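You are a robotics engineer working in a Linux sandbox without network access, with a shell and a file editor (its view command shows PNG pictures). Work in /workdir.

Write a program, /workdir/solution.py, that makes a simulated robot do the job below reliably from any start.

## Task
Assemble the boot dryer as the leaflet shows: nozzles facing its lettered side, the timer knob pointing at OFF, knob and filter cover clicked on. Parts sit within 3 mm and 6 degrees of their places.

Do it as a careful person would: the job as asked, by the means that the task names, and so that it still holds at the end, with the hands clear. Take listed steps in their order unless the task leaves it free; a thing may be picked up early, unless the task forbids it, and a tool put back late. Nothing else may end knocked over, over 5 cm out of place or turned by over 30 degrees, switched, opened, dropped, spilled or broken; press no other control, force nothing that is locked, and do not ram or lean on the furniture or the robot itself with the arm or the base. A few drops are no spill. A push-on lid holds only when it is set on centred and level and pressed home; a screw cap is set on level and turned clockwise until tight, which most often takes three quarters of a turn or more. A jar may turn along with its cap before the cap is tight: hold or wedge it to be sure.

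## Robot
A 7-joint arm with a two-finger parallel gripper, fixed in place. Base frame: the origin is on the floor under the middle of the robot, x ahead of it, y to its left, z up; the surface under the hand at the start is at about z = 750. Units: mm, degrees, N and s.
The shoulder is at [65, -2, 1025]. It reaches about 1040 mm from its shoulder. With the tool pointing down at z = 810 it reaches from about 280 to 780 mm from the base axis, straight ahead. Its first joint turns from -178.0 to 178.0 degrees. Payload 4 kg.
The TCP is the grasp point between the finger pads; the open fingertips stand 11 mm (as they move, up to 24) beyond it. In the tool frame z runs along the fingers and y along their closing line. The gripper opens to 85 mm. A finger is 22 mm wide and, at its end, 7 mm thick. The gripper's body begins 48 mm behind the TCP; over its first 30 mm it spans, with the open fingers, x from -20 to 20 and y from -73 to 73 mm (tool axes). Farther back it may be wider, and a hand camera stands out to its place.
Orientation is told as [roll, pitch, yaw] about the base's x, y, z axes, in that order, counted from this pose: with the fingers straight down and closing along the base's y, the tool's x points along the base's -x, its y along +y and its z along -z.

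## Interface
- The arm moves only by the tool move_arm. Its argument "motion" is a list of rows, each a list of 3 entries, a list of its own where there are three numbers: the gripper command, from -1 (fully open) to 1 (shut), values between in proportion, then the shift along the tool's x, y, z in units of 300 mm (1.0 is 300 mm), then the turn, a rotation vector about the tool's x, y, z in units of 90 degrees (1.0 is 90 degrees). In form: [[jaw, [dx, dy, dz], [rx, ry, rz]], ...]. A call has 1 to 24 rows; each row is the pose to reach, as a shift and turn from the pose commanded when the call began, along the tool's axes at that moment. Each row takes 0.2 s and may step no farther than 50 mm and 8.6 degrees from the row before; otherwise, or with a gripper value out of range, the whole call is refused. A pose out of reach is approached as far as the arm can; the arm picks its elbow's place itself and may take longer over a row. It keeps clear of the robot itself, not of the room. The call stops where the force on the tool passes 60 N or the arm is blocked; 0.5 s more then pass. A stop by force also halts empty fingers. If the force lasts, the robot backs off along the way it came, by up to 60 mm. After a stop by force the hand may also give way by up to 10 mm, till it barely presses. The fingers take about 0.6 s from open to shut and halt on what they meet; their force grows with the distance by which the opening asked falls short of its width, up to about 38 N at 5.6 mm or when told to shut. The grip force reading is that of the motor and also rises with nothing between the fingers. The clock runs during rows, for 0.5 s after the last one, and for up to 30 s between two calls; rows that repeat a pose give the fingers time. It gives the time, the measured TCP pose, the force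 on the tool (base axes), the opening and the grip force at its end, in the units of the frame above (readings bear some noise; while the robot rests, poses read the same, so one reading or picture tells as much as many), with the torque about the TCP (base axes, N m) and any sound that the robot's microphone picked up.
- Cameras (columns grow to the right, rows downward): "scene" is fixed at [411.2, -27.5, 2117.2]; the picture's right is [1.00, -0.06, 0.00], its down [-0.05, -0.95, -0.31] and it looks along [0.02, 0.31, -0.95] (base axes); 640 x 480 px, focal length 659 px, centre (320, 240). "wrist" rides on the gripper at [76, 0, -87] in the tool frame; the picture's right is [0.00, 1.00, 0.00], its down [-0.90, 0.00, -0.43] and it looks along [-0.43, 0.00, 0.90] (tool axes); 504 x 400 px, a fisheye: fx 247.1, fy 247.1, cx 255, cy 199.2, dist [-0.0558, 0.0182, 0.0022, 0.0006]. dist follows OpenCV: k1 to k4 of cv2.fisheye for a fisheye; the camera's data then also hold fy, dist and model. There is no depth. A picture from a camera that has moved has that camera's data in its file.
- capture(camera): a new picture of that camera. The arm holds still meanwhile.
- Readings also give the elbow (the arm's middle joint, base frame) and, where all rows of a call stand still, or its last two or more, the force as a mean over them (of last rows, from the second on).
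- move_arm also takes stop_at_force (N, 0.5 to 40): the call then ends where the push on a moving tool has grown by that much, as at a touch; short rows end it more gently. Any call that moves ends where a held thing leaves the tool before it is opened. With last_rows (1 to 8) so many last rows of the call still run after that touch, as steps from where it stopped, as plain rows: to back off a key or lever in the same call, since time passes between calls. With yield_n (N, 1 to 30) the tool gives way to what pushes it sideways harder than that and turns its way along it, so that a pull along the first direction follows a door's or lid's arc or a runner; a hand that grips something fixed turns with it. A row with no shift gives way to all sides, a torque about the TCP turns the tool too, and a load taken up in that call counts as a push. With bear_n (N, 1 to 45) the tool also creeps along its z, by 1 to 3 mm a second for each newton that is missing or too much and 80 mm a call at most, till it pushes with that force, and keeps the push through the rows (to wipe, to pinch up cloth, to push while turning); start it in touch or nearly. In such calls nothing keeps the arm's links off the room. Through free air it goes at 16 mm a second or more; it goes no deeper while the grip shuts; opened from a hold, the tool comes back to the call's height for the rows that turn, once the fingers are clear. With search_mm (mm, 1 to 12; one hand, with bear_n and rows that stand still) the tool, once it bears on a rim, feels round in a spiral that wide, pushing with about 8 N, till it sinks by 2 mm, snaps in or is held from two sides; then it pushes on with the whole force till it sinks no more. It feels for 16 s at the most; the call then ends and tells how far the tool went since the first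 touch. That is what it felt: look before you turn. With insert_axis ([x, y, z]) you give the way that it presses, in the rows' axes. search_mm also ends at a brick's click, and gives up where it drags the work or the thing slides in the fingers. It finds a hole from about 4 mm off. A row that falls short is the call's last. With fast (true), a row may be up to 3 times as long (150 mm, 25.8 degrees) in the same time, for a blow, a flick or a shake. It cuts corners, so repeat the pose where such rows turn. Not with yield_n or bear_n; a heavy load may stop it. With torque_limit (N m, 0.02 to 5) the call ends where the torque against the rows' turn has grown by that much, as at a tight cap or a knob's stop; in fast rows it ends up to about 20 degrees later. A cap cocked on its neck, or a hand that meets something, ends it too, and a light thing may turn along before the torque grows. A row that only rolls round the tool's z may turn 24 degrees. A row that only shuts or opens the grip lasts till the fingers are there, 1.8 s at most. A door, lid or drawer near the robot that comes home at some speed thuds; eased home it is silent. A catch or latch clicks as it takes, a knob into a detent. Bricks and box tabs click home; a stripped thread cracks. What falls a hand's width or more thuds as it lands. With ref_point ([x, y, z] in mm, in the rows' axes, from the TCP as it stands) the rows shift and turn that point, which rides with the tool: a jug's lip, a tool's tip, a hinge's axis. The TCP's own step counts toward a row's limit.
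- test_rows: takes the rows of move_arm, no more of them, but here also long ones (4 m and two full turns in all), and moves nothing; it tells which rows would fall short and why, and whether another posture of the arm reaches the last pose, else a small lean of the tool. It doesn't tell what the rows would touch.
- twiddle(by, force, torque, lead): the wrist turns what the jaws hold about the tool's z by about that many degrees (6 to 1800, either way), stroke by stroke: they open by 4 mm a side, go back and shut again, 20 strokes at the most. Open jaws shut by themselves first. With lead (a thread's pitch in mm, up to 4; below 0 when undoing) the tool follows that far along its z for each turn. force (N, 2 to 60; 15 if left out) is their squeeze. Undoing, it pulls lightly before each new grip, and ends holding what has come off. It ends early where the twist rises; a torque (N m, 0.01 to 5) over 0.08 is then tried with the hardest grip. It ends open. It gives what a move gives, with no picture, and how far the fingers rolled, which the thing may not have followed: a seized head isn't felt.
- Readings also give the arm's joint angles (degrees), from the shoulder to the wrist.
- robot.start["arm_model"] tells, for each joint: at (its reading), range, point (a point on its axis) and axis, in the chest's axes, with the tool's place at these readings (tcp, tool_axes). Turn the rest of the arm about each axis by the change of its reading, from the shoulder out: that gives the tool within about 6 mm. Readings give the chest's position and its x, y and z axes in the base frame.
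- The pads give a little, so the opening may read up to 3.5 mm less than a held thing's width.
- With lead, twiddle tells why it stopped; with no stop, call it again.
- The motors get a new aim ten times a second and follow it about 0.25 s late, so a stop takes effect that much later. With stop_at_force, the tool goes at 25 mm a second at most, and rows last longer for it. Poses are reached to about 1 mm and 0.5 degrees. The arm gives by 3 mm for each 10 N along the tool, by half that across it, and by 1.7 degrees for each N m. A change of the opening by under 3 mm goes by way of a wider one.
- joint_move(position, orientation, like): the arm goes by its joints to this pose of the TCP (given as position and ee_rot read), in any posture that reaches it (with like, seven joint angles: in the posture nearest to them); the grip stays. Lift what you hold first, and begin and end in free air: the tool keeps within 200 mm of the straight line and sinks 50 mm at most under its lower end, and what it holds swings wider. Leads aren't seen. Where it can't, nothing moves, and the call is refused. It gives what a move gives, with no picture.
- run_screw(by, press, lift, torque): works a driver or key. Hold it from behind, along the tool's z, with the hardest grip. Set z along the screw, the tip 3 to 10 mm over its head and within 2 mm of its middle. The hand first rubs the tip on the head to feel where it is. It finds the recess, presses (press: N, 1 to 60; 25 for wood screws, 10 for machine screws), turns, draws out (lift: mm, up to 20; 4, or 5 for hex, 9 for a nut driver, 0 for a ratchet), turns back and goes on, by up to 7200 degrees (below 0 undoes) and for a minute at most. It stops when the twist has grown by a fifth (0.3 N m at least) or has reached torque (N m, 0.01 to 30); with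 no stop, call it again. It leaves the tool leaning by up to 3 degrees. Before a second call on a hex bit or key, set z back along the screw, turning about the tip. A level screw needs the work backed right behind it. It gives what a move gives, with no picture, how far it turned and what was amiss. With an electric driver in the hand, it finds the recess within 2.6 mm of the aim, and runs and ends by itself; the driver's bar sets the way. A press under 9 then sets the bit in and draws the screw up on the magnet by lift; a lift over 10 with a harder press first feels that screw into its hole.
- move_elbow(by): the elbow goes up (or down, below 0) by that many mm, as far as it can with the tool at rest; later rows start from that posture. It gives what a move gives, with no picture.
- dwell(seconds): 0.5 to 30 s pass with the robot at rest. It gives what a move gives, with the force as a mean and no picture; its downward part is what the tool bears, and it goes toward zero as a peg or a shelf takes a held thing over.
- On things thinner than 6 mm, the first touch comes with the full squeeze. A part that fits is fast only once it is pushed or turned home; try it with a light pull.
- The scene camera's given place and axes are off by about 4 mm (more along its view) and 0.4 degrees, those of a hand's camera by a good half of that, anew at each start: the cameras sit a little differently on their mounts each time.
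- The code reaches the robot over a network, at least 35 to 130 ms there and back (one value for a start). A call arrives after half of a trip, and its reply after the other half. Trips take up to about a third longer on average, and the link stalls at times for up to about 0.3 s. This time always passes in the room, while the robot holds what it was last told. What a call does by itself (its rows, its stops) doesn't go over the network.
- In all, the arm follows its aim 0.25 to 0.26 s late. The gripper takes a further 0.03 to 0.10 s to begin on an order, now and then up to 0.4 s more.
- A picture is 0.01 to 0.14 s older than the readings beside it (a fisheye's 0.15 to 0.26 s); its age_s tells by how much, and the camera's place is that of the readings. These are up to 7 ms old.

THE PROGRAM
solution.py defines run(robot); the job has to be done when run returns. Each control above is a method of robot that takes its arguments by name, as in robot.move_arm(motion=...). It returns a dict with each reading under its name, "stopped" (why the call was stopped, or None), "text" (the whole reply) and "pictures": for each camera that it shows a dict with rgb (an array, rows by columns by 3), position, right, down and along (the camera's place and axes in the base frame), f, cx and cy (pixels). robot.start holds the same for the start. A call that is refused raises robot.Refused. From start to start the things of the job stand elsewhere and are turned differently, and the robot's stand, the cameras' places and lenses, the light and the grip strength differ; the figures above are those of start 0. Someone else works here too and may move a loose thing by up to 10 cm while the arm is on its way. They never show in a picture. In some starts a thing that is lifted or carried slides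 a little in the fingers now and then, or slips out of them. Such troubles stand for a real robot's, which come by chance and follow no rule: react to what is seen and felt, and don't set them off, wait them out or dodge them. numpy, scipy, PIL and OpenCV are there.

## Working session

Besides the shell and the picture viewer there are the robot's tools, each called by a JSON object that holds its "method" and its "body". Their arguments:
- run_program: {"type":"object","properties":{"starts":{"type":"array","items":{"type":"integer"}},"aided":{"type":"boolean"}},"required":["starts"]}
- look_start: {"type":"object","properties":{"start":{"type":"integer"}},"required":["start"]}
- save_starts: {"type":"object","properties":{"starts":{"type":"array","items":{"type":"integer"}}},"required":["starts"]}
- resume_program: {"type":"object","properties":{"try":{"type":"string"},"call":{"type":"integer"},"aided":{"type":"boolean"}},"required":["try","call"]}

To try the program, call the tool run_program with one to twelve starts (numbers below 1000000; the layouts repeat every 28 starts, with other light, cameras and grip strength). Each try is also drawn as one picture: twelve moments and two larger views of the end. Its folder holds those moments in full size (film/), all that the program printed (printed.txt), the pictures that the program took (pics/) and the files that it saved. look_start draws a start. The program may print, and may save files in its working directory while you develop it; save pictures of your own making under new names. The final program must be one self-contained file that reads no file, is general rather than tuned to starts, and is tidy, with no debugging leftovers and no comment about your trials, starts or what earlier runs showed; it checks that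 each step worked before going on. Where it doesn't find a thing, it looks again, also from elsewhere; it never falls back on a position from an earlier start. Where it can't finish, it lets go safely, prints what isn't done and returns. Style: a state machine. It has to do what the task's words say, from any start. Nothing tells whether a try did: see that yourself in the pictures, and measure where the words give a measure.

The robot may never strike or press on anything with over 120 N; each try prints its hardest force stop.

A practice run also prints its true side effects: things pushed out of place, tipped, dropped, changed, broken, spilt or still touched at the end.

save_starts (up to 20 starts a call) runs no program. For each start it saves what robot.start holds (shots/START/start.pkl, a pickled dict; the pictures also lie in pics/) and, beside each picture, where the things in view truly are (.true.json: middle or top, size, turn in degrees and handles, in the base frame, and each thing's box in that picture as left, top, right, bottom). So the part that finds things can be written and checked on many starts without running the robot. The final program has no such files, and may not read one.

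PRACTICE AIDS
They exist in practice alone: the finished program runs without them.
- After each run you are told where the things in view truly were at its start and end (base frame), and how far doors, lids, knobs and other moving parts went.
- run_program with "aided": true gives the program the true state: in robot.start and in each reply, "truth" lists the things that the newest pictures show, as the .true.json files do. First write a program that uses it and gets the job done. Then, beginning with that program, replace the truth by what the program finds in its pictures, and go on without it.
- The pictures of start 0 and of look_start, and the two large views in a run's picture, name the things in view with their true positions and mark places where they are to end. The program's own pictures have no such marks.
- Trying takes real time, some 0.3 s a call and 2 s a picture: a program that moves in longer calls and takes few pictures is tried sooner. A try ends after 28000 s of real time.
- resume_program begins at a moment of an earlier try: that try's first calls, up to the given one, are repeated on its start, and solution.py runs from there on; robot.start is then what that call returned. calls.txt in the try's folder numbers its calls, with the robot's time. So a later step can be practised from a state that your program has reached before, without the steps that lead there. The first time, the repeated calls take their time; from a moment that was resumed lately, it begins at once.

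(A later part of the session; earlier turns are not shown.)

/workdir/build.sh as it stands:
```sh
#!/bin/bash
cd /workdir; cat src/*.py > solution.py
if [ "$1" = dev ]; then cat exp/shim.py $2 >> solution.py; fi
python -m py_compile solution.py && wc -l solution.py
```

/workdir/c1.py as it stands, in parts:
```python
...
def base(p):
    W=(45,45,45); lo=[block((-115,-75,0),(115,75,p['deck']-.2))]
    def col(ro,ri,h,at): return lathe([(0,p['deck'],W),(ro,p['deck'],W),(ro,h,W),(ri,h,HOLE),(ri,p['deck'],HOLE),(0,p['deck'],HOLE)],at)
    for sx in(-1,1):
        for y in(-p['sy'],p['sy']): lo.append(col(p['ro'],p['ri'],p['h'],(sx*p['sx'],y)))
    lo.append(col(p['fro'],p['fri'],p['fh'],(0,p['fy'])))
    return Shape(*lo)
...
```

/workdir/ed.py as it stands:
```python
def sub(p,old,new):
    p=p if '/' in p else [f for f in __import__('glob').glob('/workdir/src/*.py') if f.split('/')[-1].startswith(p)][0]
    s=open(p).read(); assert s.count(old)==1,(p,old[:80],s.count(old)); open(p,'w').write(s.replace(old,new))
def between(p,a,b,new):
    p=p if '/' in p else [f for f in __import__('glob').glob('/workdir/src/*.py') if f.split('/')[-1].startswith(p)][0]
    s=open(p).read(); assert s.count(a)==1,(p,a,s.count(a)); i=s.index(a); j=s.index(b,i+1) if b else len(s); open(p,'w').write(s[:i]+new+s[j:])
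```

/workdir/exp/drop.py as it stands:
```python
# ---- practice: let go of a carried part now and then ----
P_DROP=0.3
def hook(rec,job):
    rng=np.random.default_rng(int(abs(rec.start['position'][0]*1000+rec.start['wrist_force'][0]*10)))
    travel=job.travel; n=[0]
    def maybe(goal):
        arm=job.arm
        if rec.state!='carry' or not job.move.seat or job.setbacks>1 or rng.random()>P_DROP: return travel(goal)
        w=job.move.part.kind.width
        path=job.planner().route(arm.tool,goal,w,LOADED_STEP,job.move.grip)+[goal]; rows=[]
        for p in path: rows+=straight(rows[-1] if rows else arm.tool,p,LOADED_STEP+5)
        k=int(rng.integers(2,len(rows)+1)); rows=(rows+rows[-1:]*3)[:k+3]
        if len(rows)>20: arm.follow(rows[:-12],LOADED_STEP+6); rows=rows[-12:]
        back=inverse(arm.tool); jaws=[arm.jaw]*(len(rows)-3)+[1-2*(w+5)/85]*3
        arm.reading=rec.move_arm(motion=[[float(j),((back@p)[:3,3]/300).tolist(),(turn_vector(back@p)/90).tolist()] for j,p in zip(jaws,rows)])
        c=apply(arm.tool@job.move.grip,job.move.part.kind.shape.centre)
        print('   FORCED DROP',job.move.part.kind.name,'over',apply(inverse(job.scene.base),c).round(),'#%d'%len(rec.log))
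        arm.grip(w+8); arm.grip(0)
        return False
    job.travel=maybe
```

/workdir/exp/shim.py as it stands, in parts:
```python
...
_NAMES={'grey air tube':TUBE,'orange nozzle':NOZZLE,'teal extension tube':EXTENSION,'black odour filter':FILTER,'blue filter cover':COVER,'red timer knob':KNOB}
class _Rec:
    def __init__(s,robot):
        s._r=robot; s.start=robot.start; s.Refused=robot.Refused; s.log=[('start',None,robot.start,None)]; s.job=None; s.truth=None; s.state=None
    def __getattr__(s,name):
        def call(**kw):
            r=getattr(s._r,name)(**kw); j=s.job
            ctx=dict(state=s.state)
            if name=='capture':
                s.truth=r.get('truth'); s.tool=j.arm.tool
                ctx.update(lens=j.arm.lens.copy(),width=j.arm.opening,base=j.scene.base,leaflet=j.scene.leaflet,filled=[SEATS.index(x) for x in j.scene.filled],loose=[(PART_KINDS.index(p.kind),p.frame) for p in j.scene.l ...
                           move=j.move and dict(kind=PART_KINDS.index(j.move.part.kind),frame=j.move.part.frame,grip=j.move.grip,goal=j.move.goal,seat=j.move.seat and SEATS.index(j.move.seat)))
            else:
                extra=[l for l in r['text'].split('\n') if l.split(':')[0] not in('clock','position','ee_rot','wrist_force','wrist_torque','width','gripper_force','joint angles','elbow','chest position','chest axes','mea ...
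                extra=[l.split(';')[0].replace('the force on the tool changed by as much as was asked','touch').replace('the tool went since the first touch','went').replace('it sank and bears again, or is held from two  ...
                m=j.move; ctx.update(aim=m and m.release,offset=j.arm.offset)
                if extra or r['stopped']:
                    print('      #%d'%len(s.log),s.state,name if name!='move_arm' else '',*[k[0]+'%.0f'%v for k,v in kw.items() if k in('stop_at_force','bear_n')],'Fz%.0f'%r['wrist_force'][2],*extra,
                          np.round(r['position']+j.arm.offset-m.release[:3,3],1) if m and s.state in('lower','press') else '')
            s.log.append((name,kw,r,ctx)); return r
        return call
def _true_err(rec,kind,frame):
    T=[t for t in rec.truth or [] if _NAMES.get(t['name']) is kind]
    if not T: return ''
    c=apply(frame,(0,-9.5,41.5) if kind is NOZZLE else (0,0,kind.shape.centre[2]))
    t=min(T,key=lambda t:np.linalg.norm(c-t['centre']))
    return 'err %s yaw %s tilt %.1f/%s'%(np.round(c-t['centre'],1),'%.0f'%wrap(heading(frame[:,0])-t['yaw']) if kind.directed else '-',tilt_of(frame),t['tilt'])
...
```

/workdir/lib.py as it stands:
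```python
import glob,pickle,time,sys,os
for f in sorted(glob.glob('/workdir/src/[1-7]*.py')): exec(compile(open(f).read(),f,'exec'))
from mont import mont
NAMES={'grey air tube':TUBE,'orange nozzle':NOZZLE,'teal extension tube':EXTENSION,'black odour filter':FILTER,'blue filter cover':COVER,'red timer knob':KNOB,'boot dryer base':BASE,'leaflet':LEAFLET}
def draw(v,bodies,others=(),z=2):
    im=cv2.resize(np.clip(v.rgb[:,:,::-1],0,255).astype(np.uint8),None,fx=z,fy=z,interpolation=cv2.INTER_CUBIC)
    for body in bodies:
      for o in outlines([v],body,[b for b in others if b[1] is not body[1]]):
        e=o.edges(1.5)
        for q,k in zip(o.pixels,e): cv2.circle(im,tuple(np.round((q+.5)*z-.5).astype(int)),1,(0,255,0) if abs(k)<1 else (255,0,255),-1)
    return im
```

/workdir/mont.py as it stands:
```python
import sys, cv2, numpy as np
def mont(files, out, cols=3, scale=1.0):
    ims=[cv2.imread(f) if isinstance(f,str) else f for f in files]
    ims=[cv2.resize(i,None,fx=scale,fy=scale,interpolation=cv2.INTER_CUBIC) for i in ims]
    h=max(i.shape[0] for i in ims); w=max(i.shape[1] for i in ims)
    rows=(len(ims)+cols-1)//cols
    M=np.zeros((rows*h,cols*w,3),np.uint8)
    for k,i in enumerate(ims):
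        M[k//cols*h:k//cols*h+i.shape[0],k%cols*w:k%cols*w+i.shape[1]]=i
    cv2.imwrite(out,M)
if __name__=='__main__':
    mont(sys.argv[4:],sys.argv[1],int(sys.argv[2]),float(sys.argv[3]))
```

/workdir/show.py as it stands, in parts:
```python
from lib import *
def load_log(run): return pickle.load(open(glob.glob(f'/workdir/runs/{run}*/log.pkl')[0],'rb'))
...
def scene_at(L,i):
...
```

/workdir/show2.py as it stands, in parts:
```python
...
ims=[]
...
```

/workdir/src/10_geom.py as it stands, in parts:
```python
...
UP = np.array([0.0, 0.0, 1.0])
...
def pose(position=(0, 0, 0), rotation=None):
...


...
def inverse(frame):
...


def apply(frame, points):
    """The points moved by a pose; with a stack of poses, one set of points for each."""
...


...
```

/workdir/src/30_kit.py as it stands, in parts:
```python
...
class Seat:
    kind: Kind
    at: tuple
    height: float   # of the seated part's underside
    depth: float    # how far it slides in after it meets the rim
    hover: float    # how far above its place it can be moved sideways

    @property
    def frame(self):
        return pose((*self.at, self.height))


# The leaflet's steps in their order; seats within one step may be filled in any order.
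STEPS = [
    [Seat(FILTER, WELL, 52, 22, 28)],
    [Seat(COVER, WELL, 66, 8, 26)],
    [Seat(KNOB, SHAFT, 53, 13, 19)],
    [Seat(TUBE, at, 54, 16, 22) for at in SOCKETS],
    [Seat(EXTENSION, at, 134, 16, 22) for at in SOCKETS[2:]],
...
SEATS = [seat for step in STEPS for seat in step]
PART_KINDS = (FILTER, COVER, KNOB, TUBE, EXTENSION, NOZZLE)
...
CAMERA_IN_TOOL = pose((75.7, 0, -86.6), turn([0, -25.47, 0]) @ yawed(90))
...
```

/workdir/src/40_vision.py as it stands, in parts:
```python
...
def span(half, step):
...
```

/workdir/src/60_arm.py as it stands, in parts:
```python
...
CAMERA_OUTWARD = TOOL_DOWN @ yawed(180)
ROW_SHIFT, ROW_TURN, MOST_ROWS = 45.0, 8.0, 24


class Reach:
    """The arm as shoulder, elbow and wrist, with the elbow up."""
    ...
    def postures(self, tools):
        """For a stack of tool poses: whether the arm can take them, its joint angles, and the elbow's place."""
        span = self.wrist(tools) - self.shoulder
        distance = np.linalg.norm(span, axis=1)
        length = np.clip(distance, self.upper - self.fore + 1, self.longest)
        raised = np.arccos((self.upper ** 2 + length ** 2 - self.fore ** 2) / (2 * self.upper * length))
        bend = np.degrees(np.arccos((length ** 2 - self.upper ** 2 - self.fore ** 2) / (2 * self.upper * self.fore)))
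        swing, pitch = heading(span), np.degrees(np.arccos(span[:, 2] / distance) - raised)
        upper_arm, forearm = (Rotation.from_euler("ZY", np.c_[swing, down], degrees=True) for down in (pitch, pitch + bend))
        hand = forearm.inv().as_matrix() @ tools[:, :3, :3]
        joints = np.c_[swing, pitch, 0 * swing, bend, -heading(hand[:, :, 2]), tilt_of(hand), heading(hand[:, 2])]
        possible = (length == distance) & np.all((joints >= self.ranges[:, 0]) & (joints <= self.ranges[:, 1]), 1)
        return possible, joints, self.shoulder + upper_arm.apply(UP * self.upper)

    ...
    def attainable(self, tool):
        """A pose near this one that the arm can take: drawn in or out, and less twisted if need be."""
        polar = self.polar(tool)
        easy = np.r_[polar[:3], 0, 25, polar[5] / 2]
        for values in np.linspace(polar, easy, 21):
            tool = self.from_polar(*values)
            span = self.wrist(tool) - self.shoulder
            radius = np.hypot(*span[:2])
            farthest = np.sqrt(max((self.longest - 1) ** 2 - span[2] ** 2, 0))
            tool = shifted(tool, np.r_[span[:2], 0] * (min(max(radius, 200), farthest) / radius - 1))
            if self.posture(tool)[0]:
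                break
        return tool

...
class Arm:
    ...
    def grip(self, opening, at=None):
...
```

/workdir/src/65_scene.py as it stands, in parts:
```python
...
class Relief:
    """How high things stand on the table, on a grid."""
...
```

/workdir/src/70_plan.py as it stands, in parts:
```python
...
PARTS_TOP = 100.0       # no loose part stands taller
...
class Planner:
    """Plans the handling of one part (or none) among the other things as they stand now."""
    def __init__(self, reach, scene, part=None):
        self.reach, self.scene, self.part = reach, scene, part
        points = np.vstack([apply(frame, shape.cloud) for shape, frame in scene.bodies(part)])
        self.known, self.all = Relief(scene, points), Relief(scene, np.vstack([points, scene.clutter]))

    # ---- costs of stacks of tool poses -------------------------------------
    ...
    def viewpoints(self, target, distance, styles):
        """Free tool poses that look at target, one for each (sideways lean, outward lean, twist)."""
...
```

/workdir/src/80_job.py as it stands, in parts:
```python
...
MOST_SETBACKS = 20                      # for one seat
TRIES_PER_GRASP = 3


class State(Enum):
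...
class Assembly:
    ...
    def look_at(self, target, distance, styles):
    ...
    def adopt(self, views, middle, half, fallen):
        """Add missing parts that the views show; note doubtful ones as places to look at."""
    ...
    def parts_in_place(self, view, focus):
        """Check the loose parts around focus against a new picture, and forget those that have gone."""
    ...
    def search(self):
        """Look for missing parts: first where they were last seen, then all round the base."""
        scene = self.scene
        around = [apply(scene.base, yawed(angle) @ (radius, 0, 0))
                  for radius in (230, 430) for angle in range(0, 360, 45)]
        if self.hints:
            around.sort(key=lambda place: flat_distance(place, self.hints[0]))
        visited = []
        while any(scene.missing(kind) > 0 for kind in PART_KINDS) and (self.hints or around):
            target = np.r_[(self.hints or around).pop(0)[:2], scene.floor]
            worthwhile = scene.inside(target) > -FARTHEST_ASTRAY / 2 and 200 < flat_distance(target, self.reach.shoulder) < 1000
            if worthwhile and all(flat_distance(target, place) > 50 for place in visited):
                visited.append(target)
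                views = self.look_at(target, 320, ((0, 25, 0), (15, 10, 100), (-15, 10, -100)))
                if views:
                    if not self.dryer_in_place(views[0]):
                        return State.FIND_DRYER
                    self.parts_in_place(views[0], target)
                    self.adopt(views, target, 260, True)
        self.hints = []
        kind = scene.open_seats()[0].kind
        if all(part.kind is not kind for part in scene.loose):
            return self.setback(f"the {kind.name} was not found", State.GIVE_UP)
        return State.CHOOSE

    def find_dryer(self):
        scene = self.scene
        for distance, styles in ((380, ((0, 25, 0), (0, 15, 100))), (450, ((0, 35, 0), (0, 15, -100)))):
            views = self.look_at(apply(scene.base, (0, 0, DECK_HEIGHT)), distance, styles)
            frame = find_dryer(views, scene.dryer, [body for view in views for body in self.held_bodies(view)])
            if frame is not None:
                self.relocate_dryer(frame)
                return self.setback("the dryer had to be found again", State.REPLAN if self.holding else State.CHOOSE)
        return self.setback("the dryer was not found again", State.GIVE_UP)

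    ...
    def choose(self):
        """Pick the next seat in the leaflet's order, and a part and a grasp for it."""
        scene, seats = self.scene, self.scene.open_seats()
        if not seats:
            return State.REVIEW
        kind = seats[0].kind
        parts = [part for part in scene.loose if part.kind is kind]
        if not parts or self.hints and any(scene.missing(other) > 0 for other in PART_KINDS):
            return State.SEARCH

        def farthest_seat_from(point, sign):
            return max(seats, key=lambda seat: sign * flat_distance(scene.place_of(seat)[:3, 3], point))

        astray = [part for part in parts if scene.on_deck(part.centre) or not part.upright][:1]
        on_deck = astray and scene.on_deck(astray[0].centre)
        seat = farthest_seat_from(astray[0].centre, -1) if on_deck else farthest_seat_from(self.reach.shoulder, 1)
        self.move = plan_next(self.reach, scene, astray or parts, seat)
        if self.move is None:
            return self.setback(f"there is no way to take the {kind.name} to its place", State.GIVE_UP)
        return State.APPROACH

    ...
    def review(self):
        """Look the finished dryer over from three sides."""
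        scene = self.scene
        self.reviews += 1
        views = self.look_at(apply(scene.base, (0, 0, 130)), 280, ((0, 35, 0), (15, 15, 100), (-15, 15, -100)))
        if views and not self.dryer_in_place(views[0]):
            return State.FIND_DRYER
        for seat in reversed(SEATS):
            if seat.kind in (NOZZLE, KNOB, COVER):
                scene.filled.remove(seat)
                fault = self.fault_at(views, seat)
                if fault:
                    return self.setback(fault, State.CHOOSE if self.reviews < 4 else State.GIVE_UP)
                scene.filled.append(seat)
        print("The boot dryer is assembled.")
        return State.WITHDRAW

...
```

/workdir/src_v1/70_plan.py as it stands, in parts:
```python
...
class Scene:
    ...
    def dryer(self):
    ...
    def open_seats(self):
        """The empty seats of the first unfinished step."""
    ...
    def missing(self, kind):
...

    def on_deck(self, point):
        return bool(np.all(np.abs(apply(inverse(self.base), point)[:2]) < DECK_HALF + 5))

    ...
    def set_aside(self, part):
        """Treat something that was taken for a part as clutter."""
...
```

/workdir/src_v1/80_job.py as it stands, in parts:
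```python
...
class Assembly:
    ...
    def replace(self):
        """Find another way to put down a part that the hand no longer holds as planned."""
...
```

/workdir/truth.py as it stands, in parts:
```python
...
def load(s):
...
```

View /workdir/runs/019_start6/film.png

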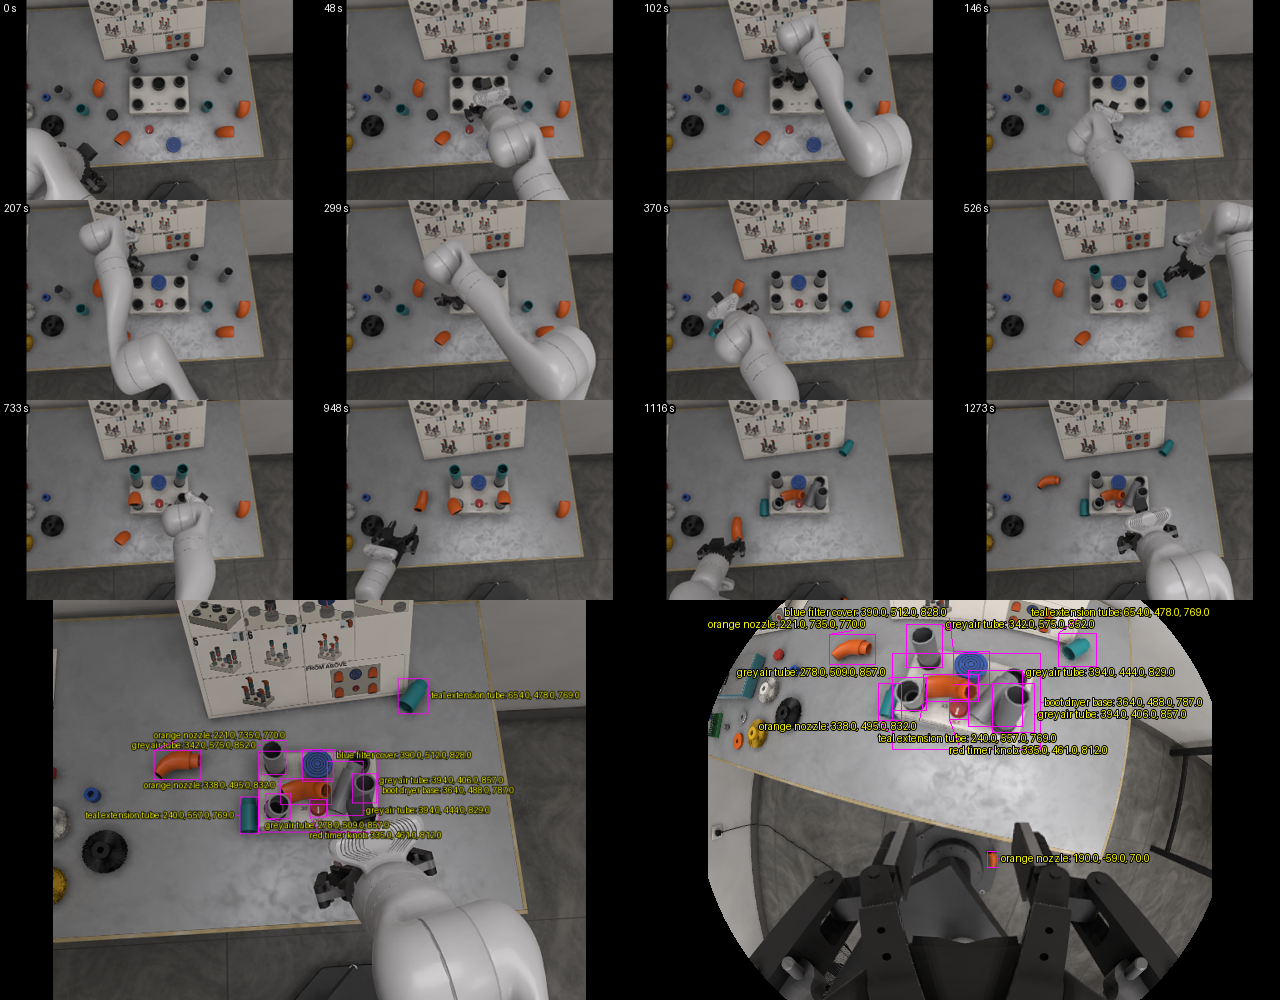

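```bash
cd /workdir; for f in runs/01[6-9]*/details.txt; do awk -v f=$(basename $(dirname $f)) '/FORCED/{forced=1} /plan /{forced=0; plan=$0} /slipped out|has slid|UNSEEN/{ if(!forced) print f, substr($0,1,60), "|", substr(plan,9,60)}' $f; done | sed 's/Setback: the //' | cut -c1-140; grep -l "stops so far" runs/01[5-9]*/details.txt; head -12 runs/019_start11/calls.txt; grep -v "stops so far: 1 $" runs/019_start11/details.txt | grep -E "FORCED|found|Setback" | uniq | cut -c1-110 | head -14
```

```text
016_start4 air tube slipped out of the fingers. | air tube [462. 647. 796.] tilt 0 -> (-80, 43) cost 0.6 lean 
017_start0 odour filter slipped out of the fingers. | odour filter [286. 413. 767.] tilt 0 -> (0, 36) cost 1.5 lea
017_start0 air tube slipped out of the fingers. | air tube [251. 681. 797.] tilt 0 -> (-80, -43) cost 0.2 lean
017_start15 extension tube slipped out of the fingers. | extension tube [469. 456. 782.] tilt 0 -> (-80, 43) cost 0.0
017_start15 nozzle slipped out of the fingers. | nozzle [ 700. -106.  792.] tilt 0 -> (80, -43) cost 0.0 lean
017_start15 nozzle slipped out of the fingers. | nozzle [758. 140. 770.] tilt 88 -> [386. 469. 768.] cost 3.1
017_start16 nozzle slipped out of the fingers. | nozzle [483. 155. 793.] tilt 0 -> (-80, 43) cost 0.2 lean 0/
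017_start18 nozzle slipped out of the fingers. | nozzle [375. 251. 793.] tilt 0 -> (-80, 43) cost 0.8 lean 10
018_start0 nozzle has slid in the fingers. | nozzle [545. 182. 792.] tilt 0 -> (80, 43) cost 2.2 lean 0/0
018_start20 odour filter has slid in the fingers. | odour filter [177. 506. 766.] tilt 0 -> (0, 36) cost 3.4 lea
018_start20 odour filter has slid in the fingers. | odour filter [553. 504. 766.] tilt 0 -> (0, 36) cost 3.1 lea
018_start20 odour filter has slid in the fingers. | odour filter [552. 505. 766.] tilt 0 -> (0, 36) cost 3.1 lea
018_start20 odour filter has slid in the fingers. | odour filter [552. 503. 766.] tilt 0 -> (0, 36) cost 3.1 lea
018_start20       UNSEEN SLIDE err [3.6 0.  7.7] yaw - tilt 0.2/13 #122 | odour filter [552. 503. 766.] tilt 0 -> (0, 36) cost 3.1 lea
018_start20 odour filter has slid in the fingers. | odour filter [552. 503. 766.] tilt 0 -> (0, 36) cost 3.1 lea
018_start20 odour filter has slid in the fingers. | odour filter [552. 503. 766.] tilt 0 -> (0, 36) cost 3.1 lea
018_start20       UNSEEN SLIDE err [-0.7  2.5  7.1] yaw - tilt 0.1/10 #1 | odour filter [552. 503. 766.] tilt 0 -> (0, 36) cost 3.1 lea
018_start20       UNSEEN SLIDE err [-0.7  1.9  6.7] yaw - tilt 0.3/10 #1 | odour filter [552. 503. 766.] tilt 0 -> (0, 36) cost 3.1 lea
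018_start20 odour filter has slid in the fingers. | odour filter [552. 503. 766.] tilt 0 -> (0, 36) cost 3.1 lea
018_start20 odour filter has slid in the fingers. | odour filter [541. 464. 766.] tilt 0 -> (0, 36) cost 3.2 lea
018_start20       UNSEEN SLIDE err [-0.9 -2.8 -3.6] yaw - tilt 0.1/6 #19 | odour filter [541. 464. 766.] tilt 0 -> (0, 36) cost 3.2 lea
018_start23 extension tube has slid in the fingers. | extension tube [258. 788. 783.] tilt 0 -> (80, 43) cost 3.5 
018_start23       UNSEEN SLIDE err [ 1.1 -8.9 -1.7] yaw - tilt 0.2/19 #1 | extension tube [258. 788. 783.] tilt 0 -> (80, 43) cost 3.5 
018_start23       UNSEEN SLIDE err [ 0.9 -9.4 -1.5] yaw - tilt 0.1/19 #2 | extension tube [258. 788. 783.] tilt 0 -> (80, 43) cost 3.5 
018_start23 nozzle has slid in the fingers. | nozzle [433. 230. 792.] tilt 0 -> (-80, 43) cost 2.5 lean 10
018_start24 nozzle slipped out of the fingers. | nozzle [303. 632. 793.] tilt 0 -> (-80, 43) cost 0.9 lean 0/
019_start10 nozzle slipped out of the fingers. | nozzle [705. 362. 769.] tilt 90 -> [666. 362. 768.] cost 19.
019_start10 nozzle has slid in the fingers. | nozzle [222. 501. 791.] tilt 0 -> (-80, 43) cost 4.7 lean 20
019_start11 odour filter has slid in the fingers. | odour filter [180. 402. 767.] tilt 0 -> (0, 36) cost 3.3 lea
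019_start11 air tube slipped out of the fingers. | air tube [545. 281. 798.] tilt 0 -> (80, 43) cost 0.5 lean 0
019_start11 air tube has slid in the fingers. | air tube [356. 248. 769.] tilt 90 -> (-80, -43) cost 7.6 lea
019_start11 nozzle slipped out of the fingers. | nozzle [ 77. 491. 792.] tilt 0 -> (80, 43) cost 1.3 lean 0/0
019_start2 nozzle has slid in the fingers. | nozzle [462. 529. 770.] tilt 90 -> [479. 470. 749.] cost 12.
019_start4 odour filter slipped out of the fingers. | odour filter [315. 391. 767.] tilt 0 -> (0, 36) cost 3.2 lea
019_start7 odour filter slipped out of the fingers. | odour filter [277. 496. 768.] tilt 0 -> (0, 36) cost 3.5 lea
runs/018_start10/details.txt
runs/019_start11/details.txt
1 0.1 s capture
2 1.5 s move_arm
3 7.4 s joint_move
4 10.3 s move_arm
5 10.3 s capture
6 16.6 s move_arm
7 16.8 s capture
8 21.5 s move_arm
9 25.8 s joint_move
10 25.9 s capture
11 30.4 s move_arm
12 30.5 s capture
Setback: the odour filter has slid in the fingers.
   FORCED DROP air tube over [-80.  42. 139.] #109
Setback: the air tube slipped out of the fingers.
      found nozzle [525. 178. 792.] err [-1.4 -0.1 -0.8] yaw 0 tilt 0.0/0
      found air tube [407. 596. 769.] err [-1.   0.9 -0.3] yaw - tilt 90.0/90
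      found air tube [570. 222. 769.] err [-2.9  7.4  0.7] yaw - tilt 90.0/90
Setback: the air tube had to be set down on the way.
Setback: things have moved.
      found air tube [570. 222. 769.] err [-2.8  7.3  0.7] yaw - tilt 90.0/90
Setback: things have moved.
      found air tube [570. 222. 769.] err [-2.7  6.9  0.7] yaw - tilt 90.0/90
Setback: things have moved.
      found air tube [570. 222. 769.] err [-2.7  7.2  0.7] yaw - tilt 90.0/90
Setback: things have moved.
```

```bash
cd /workdir; python - <<'EOF'
import pickle,numpy as np
for s in range(28):
    d=pickle.load(open(f'shots/{s}/start.pkl','rb')); print(s,d['position'],d['joint angles'],d['chest position'][2]) if s in(0,1,7,11,12,21) else None
print(d.keys()); print(d['text'][:1500])
L=pickle.load(open('runs/019_start1/log.pkl','rb'))
print(L[134][2]['text'])
EOF
```

```text
0 [247.5, 387.6, 1092.0] [71.7, 16.1, 10.7, 79.1, -3.0, 85.1, 118.9] 1024.8
1 [162.1, 408.1, 1077.4] [76.1, 15.1, 0.5, 83.0, -0.1, 81.9, 104.4] 1025.0
7 [515.6, 183.9, 1088.6] [0.2, 29.6, -39.7, 65.8, 18.4, 90.5, 144.1] 1024.8
11 [92.6, 450.3, 1043.9] [85.4, 20.1, -0.4, 82.2, 0.1, 77.8, 94.2] 1024.8
12 [504.7, -201.8, 1032.9] [-0.5, 28.1, 39.8, 77.2, -17.8, 80.9, -140.3] 1024.8
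21 [456.6, -55.0, 1092.6] [120.1, -43.2, 77.8, 85.8, 43.1, 101.4, 143.8] 1025.0
dict_keys(['stopped', 'text', 'clock', 'position', 'ee_rot', 'wrist_force', 'wrist_torque', 'width', 'gripper_force', 'joint angles', 'elbow', 'chest position', 'chest axes', 'pictures', 'arm_model'])
clock: 0.0
position: [-22.1, -375.6, 1103.3]
ee_rot: [0.0, 0.0, 0.0]
wrist_force: [-0.5, -0.3, 0.2]
wrist_torque: [-0.04, -0.02, 0.0]
width: 85.0
gripper_force: 0.0
joint angles: [-101.8, 9.7, 0.9, 85.1, -0.1, 85.2, -77.3]
elbow: [39.8, -66.2, 1443.3]
chest position: [0.0, -0.1, 1024.8]
chest axes: [[1.0, 0.0002, 0.0], [-0.0002, 1.0, 0.0], [0.0, 0.0, 1.0]]
clock: 316.3
position: [19.1, 356.2, 911.1]
ee_rot: [8.1, 54.6, -120.5]
wrist_force: [-0.3, 0.7, 0.3]
wrist_torque: [-0.03, 0.04, 0.01]
width: 61.9
gripper_force: 0.1
joint angles: [173.9, 114.4, 143.1, 141.3, -76.0, 87.6, 17.6]
elbow: [-318.2, 56.2, 846.6]
out of reach, approached as far as the arm can: row 18 (row 18: the arm would meet the robot's body; short by 3.0 mm and 4.0 degrees)
joints allow a turn about the tool's z of: [100.0, -150.0]
chest position: [0.1, 0.0, 1025.0]
chest axes: [[1.0, 0.0, 0.0], [0.0, 1.0, 0.0], [0.0, 0.0, 1.0]]
```

```bash
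cd /workdir; cat > t21.py <<'EOF'
from show import *
np.set_printoptions(suppress=True,linewidth=200,precision=2)
L=load_log('019_start5'); R=Reach(L[0][2]); print(R.shoulder,R.upper,R.fore,R.hand,R.ranges.T)
i=[i for i,e in enumerate(L) if e[0]=='capture' and e[3]['state']=='search']; print(i)
sc=scene_at(L,i[-1]); sc.borders=np.array([[1,0,-2000.]])
P=Planner(R,sc)
for r in (350,650,850):
  for st in ((0,25,0),(15,10,100),(-15,10,-100),(-15,10,100),(15,10,-100),(0,45,0),(0,-10,0)):
    t=np.array([r,0,750.]); sc.base=pose((0,-600,750)); sc.loose=[]; sc.leaflet=None; P=Planner(R,sc)
    tool=next(P.viewpoints(t,320,[st])); eye=apply(tool,CAMERA_IN_TOOL[:3,3]); print(r,st,(eye-t).round(),end=' | ')
  print()
L=load_log('019_start1'); I=[i for i,e in enumerate(L) if e[0]=='capture' and e[3]['state']=='search']; print(I)
EOF
python t21.py; python show2.py 019_start5:87:raw 019_start5:90:raw 019_start9:50:raw 019_start1:54:raw full
```

```text
[  59.9    0.  1024.8] 420.8032913369381 314.41536222010524 309.5002100160838 [[-172. -123. -172.    5. -100.   10. -167.]
 [ 172.  123.  172.  142.  100.  114.  167.]]
[48, 52, 57, 73, 77, 82, 85, 89, 94]
350 (0, 25, 0) [ 73.   0. 314.] | 350 (15, 10, 100) [-68.  -6. 313.] | 350 (-15, 10, -100) [-68.   6. 313.] | 350 (-15, 10, 100) [-65. 153. 273.] | 350 (15, 10, -100) [ -65. -153.  273.] | 350 (0, 45, 0) [ 73.   0. 270.] | 350 (0, -10, 0) [130.   0. 292.] | 
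650 (0, 25, 0) [-61.   0. 314.] | 650 (15, 10, 100) [-68.  -6. 313.] | 650 (-15, 10, -100) [-68.   6. 313.] | 650 (-15, 10, 100) [-65. 153. 273.] | 650 (15, 10, -100) [ -65. -153.  273.] | 650 (0, 45, 0) [-129.    0.  271.] | 650 (0, -10, 0) [130.   0. 292.] | 
850 (0, 25, 0) [-61.   0. 314.] | 850 (15, 10, 100) [-89.  -2. 313.] | 850 (-15, 10, -100) [-89.   2. 313.] | 850 (-15, 10, 100) [-86. 149. 273.] | 850 (15, 10, -100) [ -86. -149.  273.] | 850 (0, 45, 0) [-145.    0.  274.] | 850 (0, -10, 0) [-70.   0. 292.] | 
[35, 38, 42, 47, 50, 54, 82, 86, 92]
```

View /workdir/v/a.png

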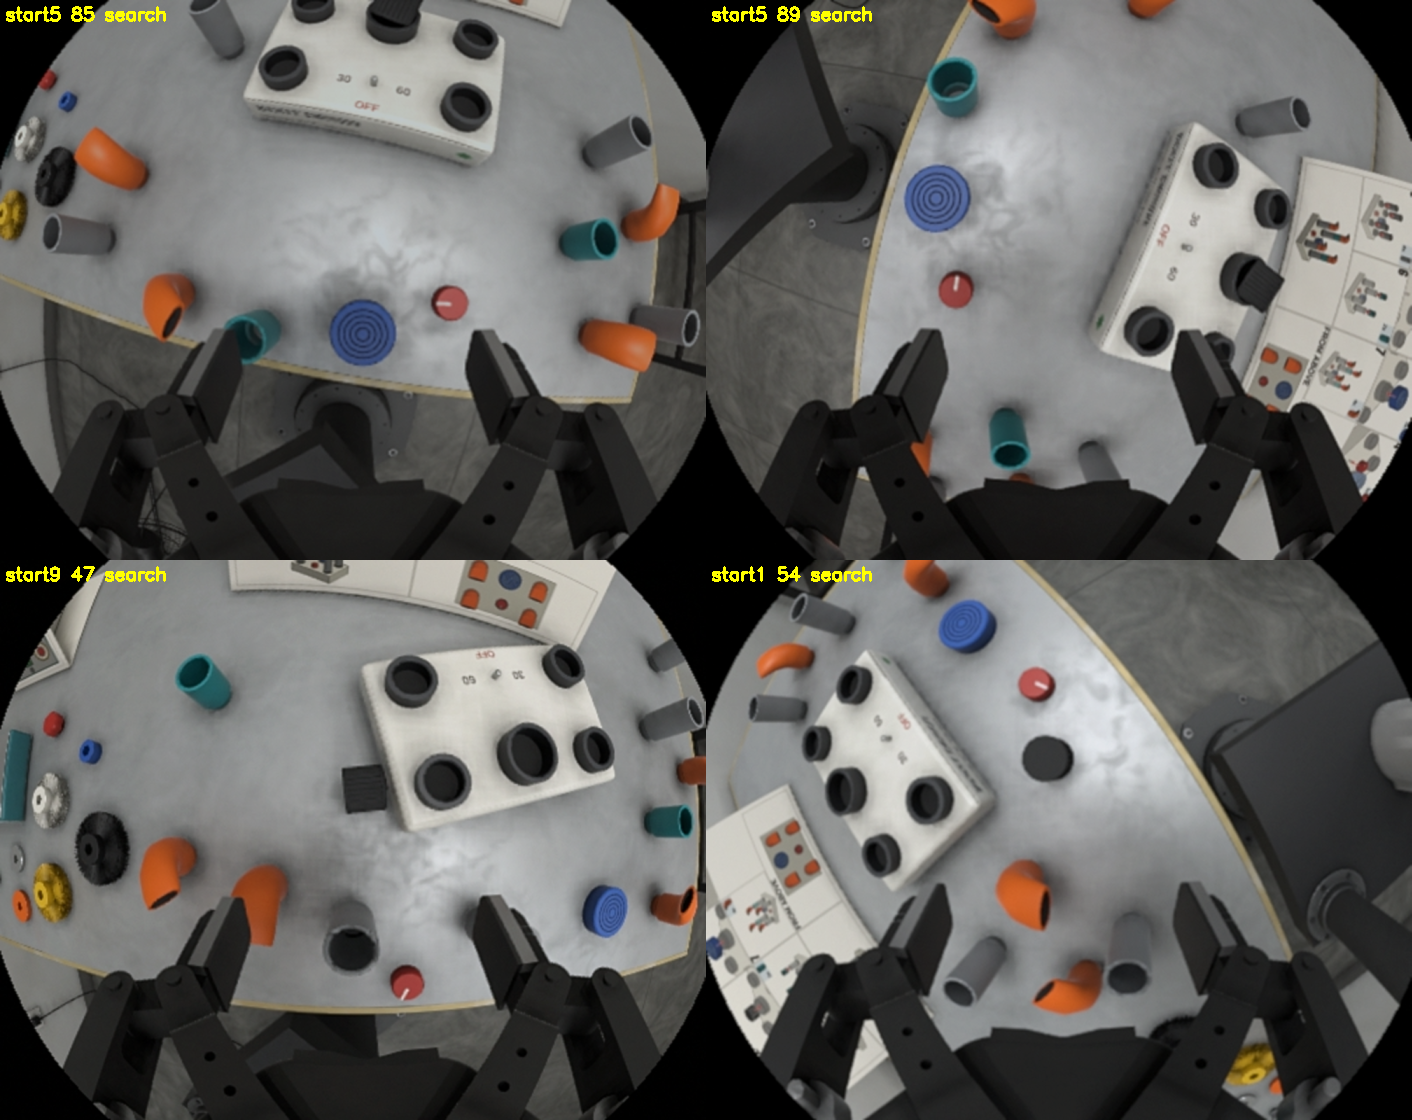

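```bash
cd /workdir; cat > p2.py <<'EOF'
from ed import *
sub('80','''TRIES_PER_GRASP = 3
''','''TRIES_PER_GRASP = 3
ALL_ROUND = ((-15, 10, 100), (0, 40, 0), (0, 0, 0), (15, 10, -100))     # from the left, near, far and right
''')
sub('80','views = self.look_at(target, 320, ((0, 25, 0), (15, 10, 100), (-15, 10, -100)))','views = self.look_at(target, 320, ALL_ROUND)')
sub('80','((380, ((0, 25, 0), (0, 15, 100))), (450, ((0, 35, 0), (0, 15, -100))))','((380, ALL_ROUND[:2]), (450, ALL_ROUND[2:]))')
sub('80','views = self.look_at(apply(scene.base, (0, 0, 130)), 280, ((0, 35, 0), (15, 15, 100), (-15, 15, -100)))','views = self.look_at(apply(scene.base, (0, 0, 130)), 300, ALL_ROUND)')
sub('80','from three sides','from all sides')
sub('60','''        possible = (length == distance) & np.all((joints >= self.ranges[:, 0]) & (joints <= self.ranges[:, 1]), 1)
''','''        possible = (length == distance) & (np.hypot(span[:, 0], span[:, 1]) > LEAST_RADIUS)
        possible &= np.all((joints >= self.ranges[:, 0]) & (joints <= self.ranges[:, 1]), 1)
''')
sub('60','min(max(radius, 200), farthest)','min(max(radius, LEAST_RADIUS + 10), farthest)')
sub('60','''MOST_ROWS = 45.0, 8.0, 24
''','''MOST_ROWS = 45.0, 8.0, 24
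LEAST_RADIUS = 190.0    # of the wrist from the robot's column
''')
sub('70','''        self.known, self.all = Relief(scene, points), Relief(scene, np.vstack([points, scene.clutter]))
''','''        suspects = [scene.clutter]
        if not scene.complete:      # a lost part may be anywhere on top of the dryer
            suspects.append(apply(scene.base, scene.dryer[0].cloud) + PARTS_TOP * UP)
        self.known, self.all = Relief(scene, points), Relief(scene, np.vstack([points, *suspects]))
''')
sub('65','''    def on_deck(self, point):''','''    @property
    def complete(self):
        return all(self.missing(kind) <= 0 for kind in PART_KINDS)

    def on_deck(self, point):''')
sub('80','while any(scene.missing(kind) > 0 for kind in PART_KINDS) and (self.hints or around):','while not scene.complete and (self.hints or around):')
sub('80','if not parts or self.hints and any(scene.missing(other) > 0 for other in PART_KINDS):','if not parts or self.hints and not scene.complete:')
s=open('exp/shim.py').read().replace('SEATS.index','_SEATS.index').replace('class _Rec:','_SEATS=list(SEATS)\nclass _Rec:').replace("'mean force')","'mean force','stops so far')"); open('exp/shim.py','w').write(s)
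EOF
python p2.py
python - <<'EOF'
s=open('/workdir/exp/drop.py').read()
s=s.replace("P_DROP=0.3","P_DROP=0.3; LATE=0.0").replace("k=int(rng.integers(2,len(rows)+1))","k=int(rng.integers(max(2,int(LATE*len(rows))),len(rows)+1))")
s=s.replace("arm.grip(w+8); arm.grip(0)","arm.grip(w+8); arm.reading=dict(arm.reading,width=0.0)")
open('/workdir/exp/drop.py','w').write(s)
open('/workdir/exp/collect2.py','w').write(s.replace("P_DROP=0.3; LATE=0.0","P_DROP=0.6; LATE=0.45").replace("def hook(","def _drop_hook(")+'''

def hook(rec,job):
    _drop_hook(rec,job)
    def search():
        sc=job.scene; targets=job.hints[:1]+[sc.base[:3,3]]
        for t in targets:
            if not sc.complete:
                views=job.look_at(np.r_[t[:2],sc.floor],320,ALL_ROUND); job.parts_in_place(views[0],t); job.adopt(views,t,260,True)
        job.hints=[]; kind=sc.open_seats()[0].kind
        return State.GIVE_UP if all(p.kind is not kind for p in sc.loose) or job.setbacks>5 else State.CHOOSE
    give_up=job.give_up
    def skip():
        sc=job.scene; seats=sc.open_seats()
        if job.holding or not seats: return give_up()
        seat=job.move.seat if job.move and job.move.seat in seats else seats[0]
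        print('   SKIP',seat.kind.name,'#%d'%len(rec.log))
        for t in rec.truth or []:
            if t['name'] in _NAMES and t.get('tilt',0)>4: print('      truly',t['name'],apply(inverse(sc.base),t['centre']).round(),t['tilt'])
        for s_ in [x for x in SEATS if x.at==seat.at and x.height>=seat.height and x not in sc.filled]:
            SEATS.remove(s_); [st.remove(s_) for st in STEPS if s_ in st]
        for p in [p for p in sc.loose if p.kind is seat.kind and (not p.upright or sc.on_deck(p.centre))]: sc.set_aside(p)
        job.setbacks=0; job.hints=[]
        return State.CHOOSE
    def traced():
        rec.state='search'; known=list(job.scene.loose); r=search()
        for p in job.scene.loose:
            if p not in known: print('      found',p.kind.name,apply(inverse(job.scene.base),p.centre).round(),_true_err(rec,p.kind,p.frame),'#%d'%len(rec.log))
        return r
    job.search,job.give_up=traced,skip
''')
EOF
./build.sh dev exp/collect2.py; sed -i 's/for f in sorted(glob.glob(.\/workdir\/src\/\[1-7\]/for f in sorted(glob.glob("\/workdir\/src\/[1-8]/; s/\*\.py.)): exec/*.py")): exec/' lib.py; python -c "
from lib import *
print(ALL_ROUND)"
```

```text
2243 solution.py
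((-15, 10, 100), (0, 40, 0), (0, 0, 0), (15, 10, -100))
```

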